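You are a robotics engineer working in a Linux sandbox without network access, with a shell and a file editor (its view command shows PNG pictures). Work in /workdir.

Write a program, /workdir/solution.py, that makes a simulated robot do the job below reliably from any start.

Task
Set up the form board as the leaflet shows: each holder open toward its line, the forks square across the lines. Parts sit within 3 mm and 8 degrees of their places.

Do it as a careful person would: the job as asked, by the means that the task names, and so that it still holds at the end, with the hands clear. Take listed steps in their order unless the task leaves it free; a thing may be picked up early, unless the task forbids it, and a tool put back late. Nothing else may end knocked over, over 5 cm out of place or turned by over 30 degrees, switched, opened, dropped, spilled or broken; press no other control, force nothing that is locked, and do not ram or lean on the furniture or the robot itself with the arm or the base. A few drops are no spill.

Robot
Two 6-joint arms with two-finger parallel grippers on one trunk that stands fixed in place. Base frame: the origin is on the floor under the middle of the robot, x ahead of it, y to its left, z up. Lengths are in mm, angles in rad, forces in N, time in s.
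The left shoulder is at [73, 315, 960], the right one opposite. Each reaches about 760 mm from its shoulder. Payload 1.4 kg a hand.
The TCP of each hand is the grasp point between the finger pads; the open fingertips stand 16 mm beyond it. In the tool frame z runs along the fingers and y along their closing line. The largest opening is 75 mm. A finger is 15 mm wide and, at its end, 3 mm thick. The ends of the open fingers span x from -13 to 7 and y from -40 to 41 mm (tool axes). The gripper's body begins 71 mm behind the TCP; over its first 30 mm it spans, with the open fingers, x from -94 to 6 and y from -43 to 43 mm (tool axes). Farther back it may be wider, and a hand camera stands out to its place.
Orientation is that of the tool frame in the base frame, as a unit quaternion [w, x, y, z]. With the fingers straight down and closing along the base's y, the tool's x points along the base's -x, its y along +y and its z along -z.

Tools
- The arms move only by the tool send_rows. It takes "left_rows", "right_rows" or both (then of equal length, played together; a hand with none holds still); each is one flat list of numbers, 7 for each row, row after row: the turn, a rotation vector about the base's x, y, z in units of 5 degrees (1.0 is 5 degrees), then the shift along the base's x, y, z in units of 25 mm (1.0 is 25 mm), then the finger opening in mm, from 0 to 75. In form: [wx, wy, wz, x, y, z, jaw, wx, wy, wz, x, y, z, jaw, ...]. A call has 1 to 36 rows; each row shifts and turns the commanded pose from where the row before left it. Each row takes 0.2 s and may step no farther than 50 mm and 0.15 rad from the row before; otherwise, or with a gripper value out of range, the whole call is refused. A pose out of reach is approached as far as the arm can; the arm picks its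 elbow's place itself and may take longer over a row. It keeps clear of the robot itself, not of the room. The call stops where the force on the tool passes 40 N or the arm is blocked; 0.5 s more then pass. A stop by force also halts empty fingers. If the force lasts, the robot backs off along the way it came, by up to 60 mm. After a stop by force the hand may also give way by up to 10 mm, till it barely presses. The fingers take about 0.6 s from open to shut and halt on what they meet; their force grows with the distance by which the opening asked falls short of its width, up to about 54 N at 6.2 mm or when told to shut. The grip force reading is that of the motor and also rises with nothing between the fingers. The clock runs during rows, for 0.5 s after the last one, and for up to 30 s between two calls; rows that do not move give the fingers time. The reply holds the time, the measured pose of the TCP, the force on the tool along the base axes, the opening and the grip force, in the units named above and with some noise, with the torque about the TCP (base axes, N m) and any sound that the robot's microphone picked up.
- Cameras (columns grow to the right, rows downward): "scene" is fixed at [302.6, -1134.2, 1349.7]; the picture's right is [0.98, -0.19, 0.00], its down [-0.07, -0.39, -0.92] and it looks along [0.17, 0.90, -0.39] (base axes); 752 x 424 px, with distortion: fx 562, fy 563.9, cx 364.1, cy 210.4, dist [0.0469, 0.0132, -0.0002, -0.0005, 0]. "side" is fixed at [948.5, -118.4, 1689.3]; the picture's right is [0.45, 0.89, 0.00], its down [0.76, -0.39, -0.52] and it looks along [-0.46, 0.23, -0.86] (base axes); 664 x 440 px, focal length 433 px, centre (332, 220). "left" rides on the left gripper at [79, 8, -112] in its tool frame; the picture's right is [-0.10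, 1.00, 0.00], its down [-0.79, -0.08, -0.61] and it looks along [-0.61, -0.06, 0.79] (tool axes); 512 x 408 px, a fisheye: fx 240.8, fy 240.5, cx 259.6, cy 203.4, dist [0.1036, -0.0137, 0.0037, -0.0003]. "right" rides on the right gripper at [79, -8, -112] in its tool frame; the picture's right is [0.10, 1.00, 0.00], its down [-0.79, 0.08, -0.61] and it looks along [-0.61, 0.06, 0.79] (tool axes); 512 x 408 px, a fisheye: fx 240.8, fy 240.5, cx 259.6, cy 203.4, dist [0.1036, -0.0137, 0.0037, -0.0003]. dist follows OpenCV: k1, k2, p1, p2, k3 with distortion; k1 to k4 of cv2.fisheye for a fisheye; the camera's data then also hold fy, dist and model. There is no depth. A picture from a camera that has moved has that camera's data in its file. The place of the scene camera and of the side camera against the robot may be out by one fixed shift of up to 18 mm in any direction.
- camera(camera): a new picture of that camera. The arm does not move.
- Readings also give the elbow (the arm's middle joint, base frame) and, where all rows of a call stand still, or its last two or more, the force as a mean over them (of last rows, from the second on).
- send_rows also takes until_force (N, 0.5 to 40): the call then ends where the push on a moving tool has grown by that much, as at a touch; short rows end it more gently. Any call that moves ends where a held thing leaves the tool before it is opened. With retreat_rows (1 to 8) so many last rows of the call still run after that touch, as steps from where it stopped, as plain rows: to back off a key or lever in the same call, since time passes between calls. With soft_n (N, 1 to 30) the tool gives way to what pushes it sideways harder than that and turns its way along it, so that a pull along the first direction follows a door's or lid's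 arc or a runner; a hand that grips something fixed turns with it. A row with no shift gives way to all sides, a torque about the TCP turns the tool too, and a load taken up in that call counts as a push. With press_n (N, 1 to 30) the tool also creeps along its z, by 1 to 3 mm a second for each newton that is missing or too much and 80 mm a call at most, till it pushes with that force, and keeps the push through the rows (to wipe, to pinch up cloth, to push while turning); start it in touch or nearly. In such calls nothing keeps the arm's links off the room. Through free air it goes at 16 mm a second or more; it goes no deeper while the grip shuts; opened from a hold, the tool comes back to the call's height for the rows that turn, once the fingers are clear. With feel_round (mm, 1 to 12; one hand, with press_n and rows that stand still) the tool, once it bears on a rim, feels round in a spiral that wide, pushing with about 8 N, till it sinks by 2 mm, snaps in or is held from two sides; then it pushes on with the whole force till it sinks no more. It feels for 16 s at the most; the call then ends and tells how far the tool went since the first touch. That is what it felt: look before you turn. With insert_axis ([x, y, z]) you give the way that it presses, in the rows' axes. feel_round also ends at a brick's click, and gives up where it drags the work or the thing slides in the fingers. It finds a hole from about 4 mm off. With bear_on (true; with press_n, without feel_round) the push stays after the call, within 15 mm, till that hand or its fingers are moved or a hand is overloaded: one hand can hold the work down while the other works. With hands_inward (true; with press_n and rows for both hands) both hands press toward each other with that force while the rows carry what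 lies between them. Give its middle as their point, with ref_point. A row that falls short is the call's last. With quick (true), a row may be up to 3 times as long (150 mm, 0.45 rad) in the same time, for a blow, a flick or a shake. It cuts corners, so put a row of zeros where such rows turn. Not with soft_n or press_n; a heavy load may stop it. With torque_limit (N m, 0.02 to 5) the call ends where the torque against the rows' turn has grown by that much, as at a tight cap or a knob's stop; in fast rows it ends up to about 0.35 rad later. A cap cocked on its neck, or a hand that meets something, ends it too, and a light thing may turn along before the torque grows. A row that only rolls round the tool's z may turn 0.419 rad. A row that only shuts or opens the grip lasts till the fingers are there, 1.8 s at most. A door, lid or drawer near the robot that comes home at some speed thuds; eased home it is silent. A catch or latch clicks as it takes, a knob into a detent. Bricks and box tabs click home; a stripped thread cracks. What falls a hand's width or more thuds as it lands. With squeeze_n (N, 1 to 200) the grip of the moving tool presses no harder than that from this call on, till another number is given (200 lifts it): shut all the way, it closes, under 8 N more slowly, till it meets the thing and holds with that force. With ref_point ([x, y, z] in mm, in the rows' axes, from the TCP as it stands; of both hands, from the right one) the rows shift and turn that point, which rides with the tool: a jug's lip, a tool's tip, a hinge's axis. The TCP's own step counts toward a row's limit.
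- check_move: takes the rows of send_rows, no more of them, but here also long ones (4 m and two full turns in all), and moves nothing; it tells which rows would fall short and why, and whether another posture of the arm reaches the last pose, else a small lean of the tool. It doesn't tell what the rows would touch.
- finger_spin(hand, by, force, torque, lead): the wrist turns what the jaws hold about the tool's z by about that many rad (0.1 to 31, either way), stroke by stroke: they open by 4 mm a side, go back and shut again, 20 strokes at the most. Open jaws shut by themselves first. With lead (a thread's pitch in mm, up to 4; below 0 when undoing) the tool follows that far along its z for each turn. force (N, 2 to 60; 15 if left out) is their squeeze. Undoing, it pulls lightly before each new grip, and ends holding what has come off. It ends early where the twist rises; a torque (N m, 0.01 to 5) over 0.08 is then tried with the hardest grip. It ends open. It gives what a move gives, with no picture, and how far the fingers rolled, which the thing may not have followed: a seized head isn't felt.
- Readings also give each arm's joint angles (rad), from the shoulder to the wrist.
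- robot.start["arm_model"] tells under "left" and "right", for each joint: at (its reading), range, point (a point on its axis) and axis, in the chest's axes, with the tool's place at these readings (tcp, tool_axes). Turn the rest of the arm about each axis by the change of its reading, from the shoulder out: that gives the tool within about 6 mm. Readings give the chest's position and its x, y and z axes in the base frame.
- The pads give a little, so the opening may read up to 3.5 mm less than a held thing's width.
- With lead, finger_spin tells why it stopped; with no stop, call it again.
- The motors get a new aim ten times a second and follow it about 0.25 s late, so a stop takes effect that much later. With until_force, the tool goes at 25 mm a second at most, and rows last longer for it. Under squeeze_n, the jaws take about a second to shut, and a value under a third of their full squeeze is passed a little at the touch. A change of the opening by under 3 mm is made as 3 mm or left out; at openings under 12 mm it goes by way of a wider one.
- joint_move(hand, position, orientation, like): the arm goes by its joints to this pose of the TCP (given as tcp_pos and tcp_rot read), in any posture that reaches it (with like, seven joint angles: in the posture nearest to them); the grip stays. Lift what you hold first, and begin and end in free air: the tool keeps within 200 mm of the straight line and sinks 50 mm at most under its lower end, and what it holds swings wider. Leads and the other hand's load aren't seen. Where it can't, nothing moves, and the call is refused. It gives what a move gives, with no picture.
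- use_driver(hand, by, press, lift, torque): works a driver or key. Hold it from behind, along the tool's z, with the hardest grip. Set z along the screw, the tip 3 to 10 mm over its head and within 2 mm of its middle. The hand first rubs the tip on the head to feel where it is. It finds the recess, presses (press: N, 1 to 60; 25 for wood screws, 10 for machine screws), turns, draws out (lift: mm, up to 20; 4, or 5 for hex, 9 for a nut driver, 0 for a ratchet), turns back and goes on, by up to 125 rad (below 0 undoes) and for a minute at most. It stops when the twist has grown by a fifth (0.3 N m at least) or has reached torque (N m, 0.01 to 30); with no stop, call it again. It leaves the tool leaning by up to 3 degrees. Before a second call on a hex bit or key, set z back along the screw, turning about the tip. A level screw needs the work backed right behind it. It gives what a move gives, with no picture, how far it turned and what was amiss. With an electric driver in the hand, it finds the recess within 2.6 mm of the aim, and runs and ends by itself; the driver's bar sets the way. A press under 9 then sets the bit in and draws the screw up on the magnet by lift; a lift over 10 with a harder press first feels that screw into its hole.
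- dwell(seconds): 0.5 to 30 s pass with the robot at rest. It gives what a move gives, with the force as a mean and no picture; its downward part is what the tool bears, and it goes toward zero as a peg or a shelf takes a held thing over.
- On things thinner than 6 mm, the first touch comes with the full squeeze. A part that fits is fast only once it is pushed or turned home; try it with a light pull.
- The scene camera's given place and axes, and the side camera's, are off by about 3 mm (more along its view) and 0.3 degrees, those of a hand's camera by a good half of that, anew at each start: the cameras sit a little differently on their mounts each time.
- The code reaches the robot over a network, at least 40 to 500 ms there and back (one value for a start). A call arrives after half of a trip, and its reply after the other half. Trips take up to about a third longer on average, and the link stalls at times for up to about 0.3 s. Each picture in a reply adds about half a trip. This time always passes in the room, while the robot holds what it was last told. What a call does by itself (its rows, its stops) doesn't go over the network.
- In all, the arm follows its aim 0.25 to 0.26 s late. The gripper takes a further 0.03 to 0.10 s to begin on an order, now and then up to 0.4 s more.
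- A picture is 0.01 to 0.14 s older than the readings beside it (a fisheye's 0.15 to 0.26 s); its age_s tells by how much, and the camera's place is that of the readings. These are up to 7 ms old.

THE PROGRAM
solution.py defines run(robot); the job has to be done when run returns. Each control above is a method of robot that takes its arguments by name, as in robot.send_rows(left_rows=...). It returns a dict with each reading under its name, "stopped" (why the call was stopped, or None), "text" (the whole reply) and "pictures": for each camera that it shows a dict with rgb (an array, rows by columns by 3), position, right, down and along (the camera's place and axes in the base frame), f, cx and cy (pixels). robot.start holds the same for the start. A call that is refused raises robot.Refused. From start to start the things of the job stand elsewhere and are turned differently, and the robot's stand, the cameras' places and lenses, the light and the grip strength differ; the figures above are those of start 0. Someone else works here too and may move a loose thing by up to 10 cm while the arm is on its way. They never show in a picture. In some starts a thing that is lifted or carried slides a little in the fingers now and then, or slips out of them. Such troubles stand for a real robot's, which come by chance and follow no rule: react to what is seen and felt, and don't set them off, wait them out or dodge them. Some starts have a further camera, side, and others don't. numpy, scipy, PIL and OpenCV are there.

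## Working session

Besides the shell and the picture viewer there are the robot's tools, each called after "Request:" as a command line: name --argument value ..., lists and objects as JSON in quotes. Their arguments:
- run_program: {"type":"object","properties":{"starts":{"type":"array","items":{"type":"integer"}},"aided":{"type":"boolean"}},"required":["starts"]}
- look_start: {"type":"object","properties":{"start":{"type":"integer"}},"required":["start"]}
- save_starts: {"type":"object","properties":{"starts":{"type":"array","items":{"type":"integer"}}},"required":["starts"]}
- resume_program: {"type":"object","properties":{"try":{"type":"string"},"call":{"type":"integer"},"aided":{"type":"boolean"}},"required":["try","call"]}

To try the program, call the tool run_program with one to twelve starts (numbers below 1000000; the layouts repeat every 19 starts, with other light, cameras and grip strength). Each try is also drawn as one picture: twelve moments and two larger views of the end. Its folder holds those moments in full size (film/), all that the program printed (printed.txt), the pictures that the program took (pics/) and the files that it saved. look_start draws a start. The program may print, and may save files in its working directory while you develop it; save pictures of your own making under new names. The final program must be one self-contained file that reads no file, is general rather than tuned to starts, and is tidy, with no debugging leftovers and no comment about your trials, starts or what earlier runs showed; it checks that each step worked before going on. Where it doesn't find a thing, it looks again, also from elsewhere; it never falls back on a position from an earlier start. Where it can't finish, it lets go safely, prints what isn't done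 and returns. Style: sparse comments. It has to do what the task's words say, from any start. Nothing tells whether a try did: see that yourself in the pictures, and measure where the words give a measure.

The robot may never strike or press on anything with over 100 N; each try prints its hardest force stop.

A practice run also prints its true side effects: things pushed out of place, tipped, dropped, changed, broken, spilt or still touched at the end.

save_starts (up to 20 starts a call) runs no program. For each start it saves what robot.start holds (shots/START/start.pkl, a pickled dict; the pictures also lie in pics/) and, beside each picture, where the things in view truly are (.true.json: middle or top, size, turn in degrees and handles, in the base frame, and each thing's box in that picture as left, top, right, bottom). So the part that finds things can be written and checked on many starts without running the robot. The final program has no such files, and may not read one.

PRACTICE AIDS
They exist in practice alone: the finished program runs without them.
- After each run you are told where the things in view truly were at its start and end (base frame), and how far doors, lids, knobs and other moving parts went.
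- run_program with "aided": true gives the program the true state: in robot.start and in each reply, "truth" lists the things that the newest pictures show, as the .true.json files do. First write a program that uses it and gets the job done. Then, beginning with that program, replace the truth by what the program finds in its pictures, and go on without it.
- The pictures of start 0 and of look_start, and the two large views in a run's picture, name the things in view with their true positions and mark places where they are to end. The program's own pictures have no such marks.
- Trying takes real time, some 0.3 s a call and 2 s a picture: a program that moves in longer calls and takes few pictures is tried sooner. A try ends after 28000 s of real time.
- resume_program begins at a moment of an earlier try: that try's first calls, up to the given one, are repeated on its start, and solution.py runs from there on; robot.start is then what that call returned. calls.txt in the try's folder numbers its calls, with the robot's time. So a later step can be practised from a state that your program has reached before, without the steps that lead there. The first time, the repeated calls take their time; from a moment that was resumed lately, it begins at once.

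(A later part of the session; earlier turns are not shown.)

```bash
cd /workdir && cat dev/harness.py dev/views.py dev/p1.py dev/p2.py dev/e3.py dev/fake.py dev/sheet.py build.py truth.py
```

```text
# ---- development harness
import pickle as _pk, time as _time, sys as _sys
np.set_printoptions(precision=2, suppress=True, linewidth=190)
class Recorder:
    def __init__(s, robot):
        s.robot=robot; s.start=robot.start; s.Refused=robot.Refused; s.f=open('calls.pkl','wb'); s.put('start',{},robot.start); s.n=0
    def put(s,name,kw,r):
        r=dict(r)
        if 'pictures' in r:
            r['pictures']={k:dict(p,rgb=cv2.imencode('.png',p['rgb'])[1]) for k,p in r['pictures'].items()}
        _pk.dump((name,kw,r),s.f); s.f.flush()
    def __getattr__(s,name):
        def call(**kw):
            r=getattr(s.robot,name)(**kw); s.put(name,kw,r); s.n+=1; s.last=r; return r
        return call
def load_calls(d):
    out=[];f=open(d+'/calls.pkl','rb')
    while True:
        try: n,kw,r=_pk.load(f)
        except (EOFError,_pk.UnpicklingError): return out
        for p in r.get('pictures',{}).values(): p['rgb']=cv2.imdecode(p['rgb'],1)
        out.append((n,kw,r))
class Replay:
    class Refused(Exception): pass
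    class End(BaseException): pass
    def __init__(s,d): s.calls=load_calls(d); s.start=s.calls[0][2]; s.n=0
    def __getattr__(s,name):
        def call(**kw):
            s.n+=1
            if s.n>=len(s.calls) or s.calls[s.n][0]!=name: raise s.End(f'{s.n} {name}')
            s.last=s.calls[s.n][2]; return s.last
        return call
def true_board(start):
    f=min(tuple(t['centre']) for t in start['truth'] if t['name']=='routing fork');return np.array([f[0]-25,f[1]-308,760.])
def aimed(arm,p,tilt=0,roll=0,side=0):
    r=arm.root(arm.x)[:3,3];a=np.arctan2(p[1]-r[1],p[0]-r[0])
    return pose(rot([0,0,a])@rot([0,-rad(tilt),0])@rot([rad(side),0,0])@rot([0,0,rad(roll)])@FINGERS_DOWN,p)
def true_parts(tr):
    B=true_board({'truth':tr}) if not isinstance(tr,tuple) else tr[1]
    if isinstance(tr,tuple): tr=tr[0]
    out=[]
    for t in tr:
        m={'clip':NEST,'guid':POST,'conn':HOLDER,'rout':FORK}.get(t['name'][:4])
        if m is not None: out.append((m,np.array(t['centre'])-B,t))
    return out
def compare(parts,TP,quiet=False):
    out=[]
    for p in parts:
        c=carry(p.T,p.model.middle);m,ct,t=min((x for x in TP if x[0] is p.model),key=lambda x:norm(x[1]-c))
        tilt=np.degrees(angle(p.T[:3,2],UP));yaw=np.degrees(np.arctan2(p.T[1,0],p.T[0,0]))
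        dy={HOLDER:(yaw-t['yaw'])%360-180,FORK:(yaw-t['yaw'])%180-90}.get(m,0)
        bad=norm(c-ct)>3 or abs(tilt-t['tilt'])>5 or (abs(dy)>5 and t['tilt']<60)
        out.append((norm(c-ct),tilt-t['tilt'],bad))
        if bad or not quiet: print('%-6s'%p.colour,ct.astype(int),'err',(c-ct).round(1),'tilt %.0f/%d dyaw %.0f'%(tilt,t['tilt'],dy),np.array(p.fit[2:]),'BAD' if bad else '')
    return np.array(out)
def iter_calls(d):
    f=open(d+'/calls.pkl','rb');n,kw,r=_pk.load(f)
    for p in r.get('pictures',{}).values(): p['rgb']=cv2.imdecode(p['rgb'],1)
    yield n,kw,r
def dump_scene(w,f='scene.pkl'):
    _pk.dump(dict(arms=[(a.x,a.root_guess) for a in w.arms],leaflet=w.leaflet,parts=[(p.colour,tuple(p.fit)) for p in w.parts]),open(f,'wb'))
from sol import *
import pickle,os,time
class Fake:
    def __init__(s,start): s.start=start
def world_of(d,upto=None):
    """re-register the hand pictures of a recorded run"""
    C=load_calls(d);w=Workplace(Fake(C[0][2]));A={a.name:a for a in w.arms}
    w.look(A['right'],C[0][2]).call=0;A['left'].adopt(A['right']);w.set_station()
    for i,(n,kw,r) in enumerate(C[1:upto],1):
        if n=='camera': w.look(A[kw['camera']],r).call=i
        elif 'left_joint angles' in r:
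            for a in A.values():
                a.read(r);a.aim=a.q+a.lead(a.q,a.way)
    w.C=C;return w
def overlay(v,items,centre,half=45,s=4,pts=None):
    uv=v.project(np.asarray(centre,float));x,y=np.clip(np.rint(uv).astype(int),-100,600)
    im=np.pad(v.rgb,((300,300),(300,300),(0,0)))[y+300-half:y+300+half,x+300-half:x+300+half]
    im=cv2.resize(np.clip(255*(im/255)**.75,0,255).astype(np.uint8),None,fx=s,fy=s,interpolation=cv2.INTER_CUBIC)
    def put(P,c):
        for p in (v.project(P)-(x-half,y-half)+.5)*s-.5: cv2.circle(im,(int(round(p[0]*4)),int(round(p[1]*4))),2,c,-1,cv2.LINE_AA,2)
    for m,T in items: put(carry(T,m.outline(carry(inv(T),v.T[:3,3])).points),(0,255,255))
    if pts is not None: put(pts,(255,0,255))
    return im[::-1,::-1]
from views import *
import sys;sys.path.insert(0,'..')
from truth import truth
from sheet import sheet
import sol
for d in sys.argv[1:]:
    s=int(d.split('start')[1])%19
    import views;views.Workplace=Lookout
    w=world_of('../runs/'+d);t=time.time();w.take_stock()
    print(d,'time %.1f'%(time.time()-t),len(w.parts),None if w.leaflet is None else (w.leaflet[:2,3],np.degrees(w.leaflet[1,0])))
    e=compare(w.parts,true_parts(truth(s)),len(sys.argv)>2);print('mean err',e[:,0].mean(),'max',e[:,0].max(),'min lead',min(p.fit.lead for p in w.parts),'min val',min(p.fit.value for p in w.parts))
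ims=[]
for p in w.parts:
    for v in w.best_views(w.views,p.centre,w.things(p),2): ims.append(overlay(v,[(p.model,p.T)],carry(p.T,p.model.middle),38,2))
sheet(ims,'../v/s.png',10,1,['']*len(ims))
# plans through whole jobs on perceived scenes, moving parts ideally
from views import *
import sys,views;views.Workplace=Planner
def scene(d):
    f=f'../runs/{d}/scene.pkl'
    if not os.path.exists(f):
        w=world_of('../runs/'+d);w.take_stock();dump_scene(w,f)
    S=pickle.load(open(f,'rb'));w=Planner(Fake(next(iter_calls('../runs/'+d))[2]))
    for a,(x,g) in zip(w.arms,S['arms']): a.x=x;a.root_guess=g;a.q=w.parked(a)
    w.leaflet=S['leaflet'];w.set_station();w.parts=[Part(c,Fit(*f),0) for c,f in S['parts']];return w
def whole(w):
    done=[];out=[]
    for colour,goal in PLACES:
        txt=colour[:3]
        for n in range(5):
            loose=[p for p in w.parts if p.colour==colour and p not in done];s=w.plan(loose,goal)
            if s is None: txt+=' NONE'+str([(p.centre.astype(int).tolist(),len(w.picks(p,w.ground(p)))) for p in loose]);break
            txt+=' %s%.1f/%d'%(s.arm.name[0],s.cost,np.degrees(np.arccos(-s.pick[2,2])));s.part.T=s.target
            if s.target is goal: done.append(s.part);break
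            txt+='>'
        out.append(txt)
    return ' | '.join(out)
if __name__=='__main__':
  for d in sys.argv[1:]:
    w=scene(d);t=time.time();print(d,whole(w),'%.0fs'%(time.time()-t))

def run(robot):
    robot=Recorder(robot);t=_time.process_time()
    w=Workplace(robot);w.find_board()
    w.survey(w.bench_points(),1.1,least=6)
    print('views',[(v.arm.name[0],int(v.fix.marks),round(v.fix.share,1)) for v in w.views],'clock',robot.last['clock'],'cpu',_time.process_time()-t)
# kinematic stand-in for the robot: perfect joints, pictures are blank
from sol import *
import sys;sys.path.insert(0,'..')
from truth import start,truth
class Dry:
    class Refused(Exception): pass
    def __init__(s,n):
        s.start=start(n);s.r=dict(s.start);s.B=true_board({'truth':truth(n)});s.clock=0;s.log=[]
        s.T={h:forward(SIDE[h],np.delete(np.array(s.r[h+'_joint angles'],float),2))[0] for h in SIDE}
    def send_rows(s,**kw):
        for h in SIDE:
            if h+'_rows' in kw:
                for r in np.reshape(kw[h+'_rows'],(-1,7)):
                    s.T[h]=pose(rot(r[:3]*rad(5))@s.T[h][:3,:3],s.T[h][:3,3]+25*r[3:6]);s.clock+=.2
                s.r[h+'_joint angles']=np.insert(inverse(SIDE[h],s.T[h]),2,0);s.r[h+'_gripper_width']=r[6]
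        s.clock+=.8;s.r.update(stopped=None,pictures={},clock=s.clock);return dict(s.r)
def dry_world(n):
    rb=Dry(n);w=Workplace(rb)
    for a in w.arms:
        a.root_guess=shift(a.root_in_base-rb.B);a.x[6:30]=0;a.leads*=0;a.learn_lead=lambda w:0
        def look(things=(),held=None,reply=None,a=a):
            class V: pass
            v=V();v.T=a.tool@a.given_mount;v.sure=v.placed=True;v.arm=a;a.fixes.append(0);return v
        a.look=look
    w.set_station();return w
if __name__=='__main__':
    import time
    for n in map(int,sys.argv[1:]):
        w=dry_world(n);t=time.time();P=w.bench_points();w.survey(P,1.1,least=6)
        cov=sum(np.minimum(w.sight(v.arm,v.T[None],P,w.ground())[0],.7) for v in w.views)
        print(n,''.join(v.arm.name[0] for v in w.views),w.robot.clock,time.time()-t,len(P),(cov<.3).sum(),(cov<.8).sum(),len(FINGER_POINTS),len(BODY_POINTS))
        print(P[cov<.3][:,:2].astype(int).tolist()[:40])
import sys,pickle,cv2,numpy as np
def sheet(ims,out,cols=3,s=1,labels=None,flip=False):
    o=[]
    for i,im in enumerate(ims):
        if flip: im=im[::-1,::-1]
        im=cv2.resize(np.ascontiguousarray(im[...,::-1]),None,fx=s,fy=s,interpolation=cv2.INTER_CUBIC if s>=1 else cv2.INTER_AREA)
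        cv2.putText(im,str(labels[i] if labels else i),(3,16),0,.55,(0,255,255),2);o.append(im)
    H=max(a.shape[0] for a in o);W=max(a.shape[1] for a in o)
    o=[cv2.copyMakeBorder(a,0,H-a.shape[0],0,W-a.shape[1],0) for a in o]
    while len(o)%cols:o.append(np.zeros_like(o[0]))
    cv2.imwrite(out,np.vstack([np.hstack(o[i:i+cols]) for i in range(0,len(o),cols)]))
if __name__=='__main__':
    L=pickle.load(open(sys.argv[1],'rb'));idx=eval(sys.argv[2])
    sheet([L[i]['cam']['rgb'] for i in idx],sys.argv[3],int(sys.argv[4]),float(sys.argv[5]),list(idx),True)
import glob,sys
src=''.join(open(f).read() for f in sorted(glob.glob('/workdir/src/*.py')))
open('/workdir/dev/sol.py','w').write(src+open('/workdir/dev/harness.py').read())
if len(sys.argv)>1:
    open('/workdir/solution.py','w').write(src+''.join('\n'+open(f).read() for f in sys.argv[1:] if f!='final'))
import json,glob,pickle
def truth(s):
    T={}
    for f in glob.glob(f'/workdir/shots/{s}/pics/*.true.json'):
        for t in json.load(open(f))['things']:
            T[(t['name'],tuple(t['centre']))]=t
    return [T[k] for k in sorted(T)]
def start(s): return pickle.load(open(f'/workdir/shots/{s}/start.pkl','rb'))
if __name__=='__main__':
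  for s in range(19):
    d=start(s)
    print('==',s,list(d['pictures']),d['left_tcp_pos'],d['right_tcp_pos'],d['chest position'],d['scene']['position'] if 'scene' in d else d['pictures']['scene']['position'])
    for t in truth(s):
        if t['name']=='routing fork' and t['tilt']==0: print('F',[int(v) for v in t['centre']],int(t['yaw']),end=' ');continue
        print('  ',t['name'][:9],[int(v) for v in t['centre']],int(t['yaw']),t['tilt'],[int(v) for v in t['foot_top_z']],{k:v for k,v in t.items() if k not in('name','centre','yaw','tilt','foot_top_z','box','size')} or '')
    print()
```

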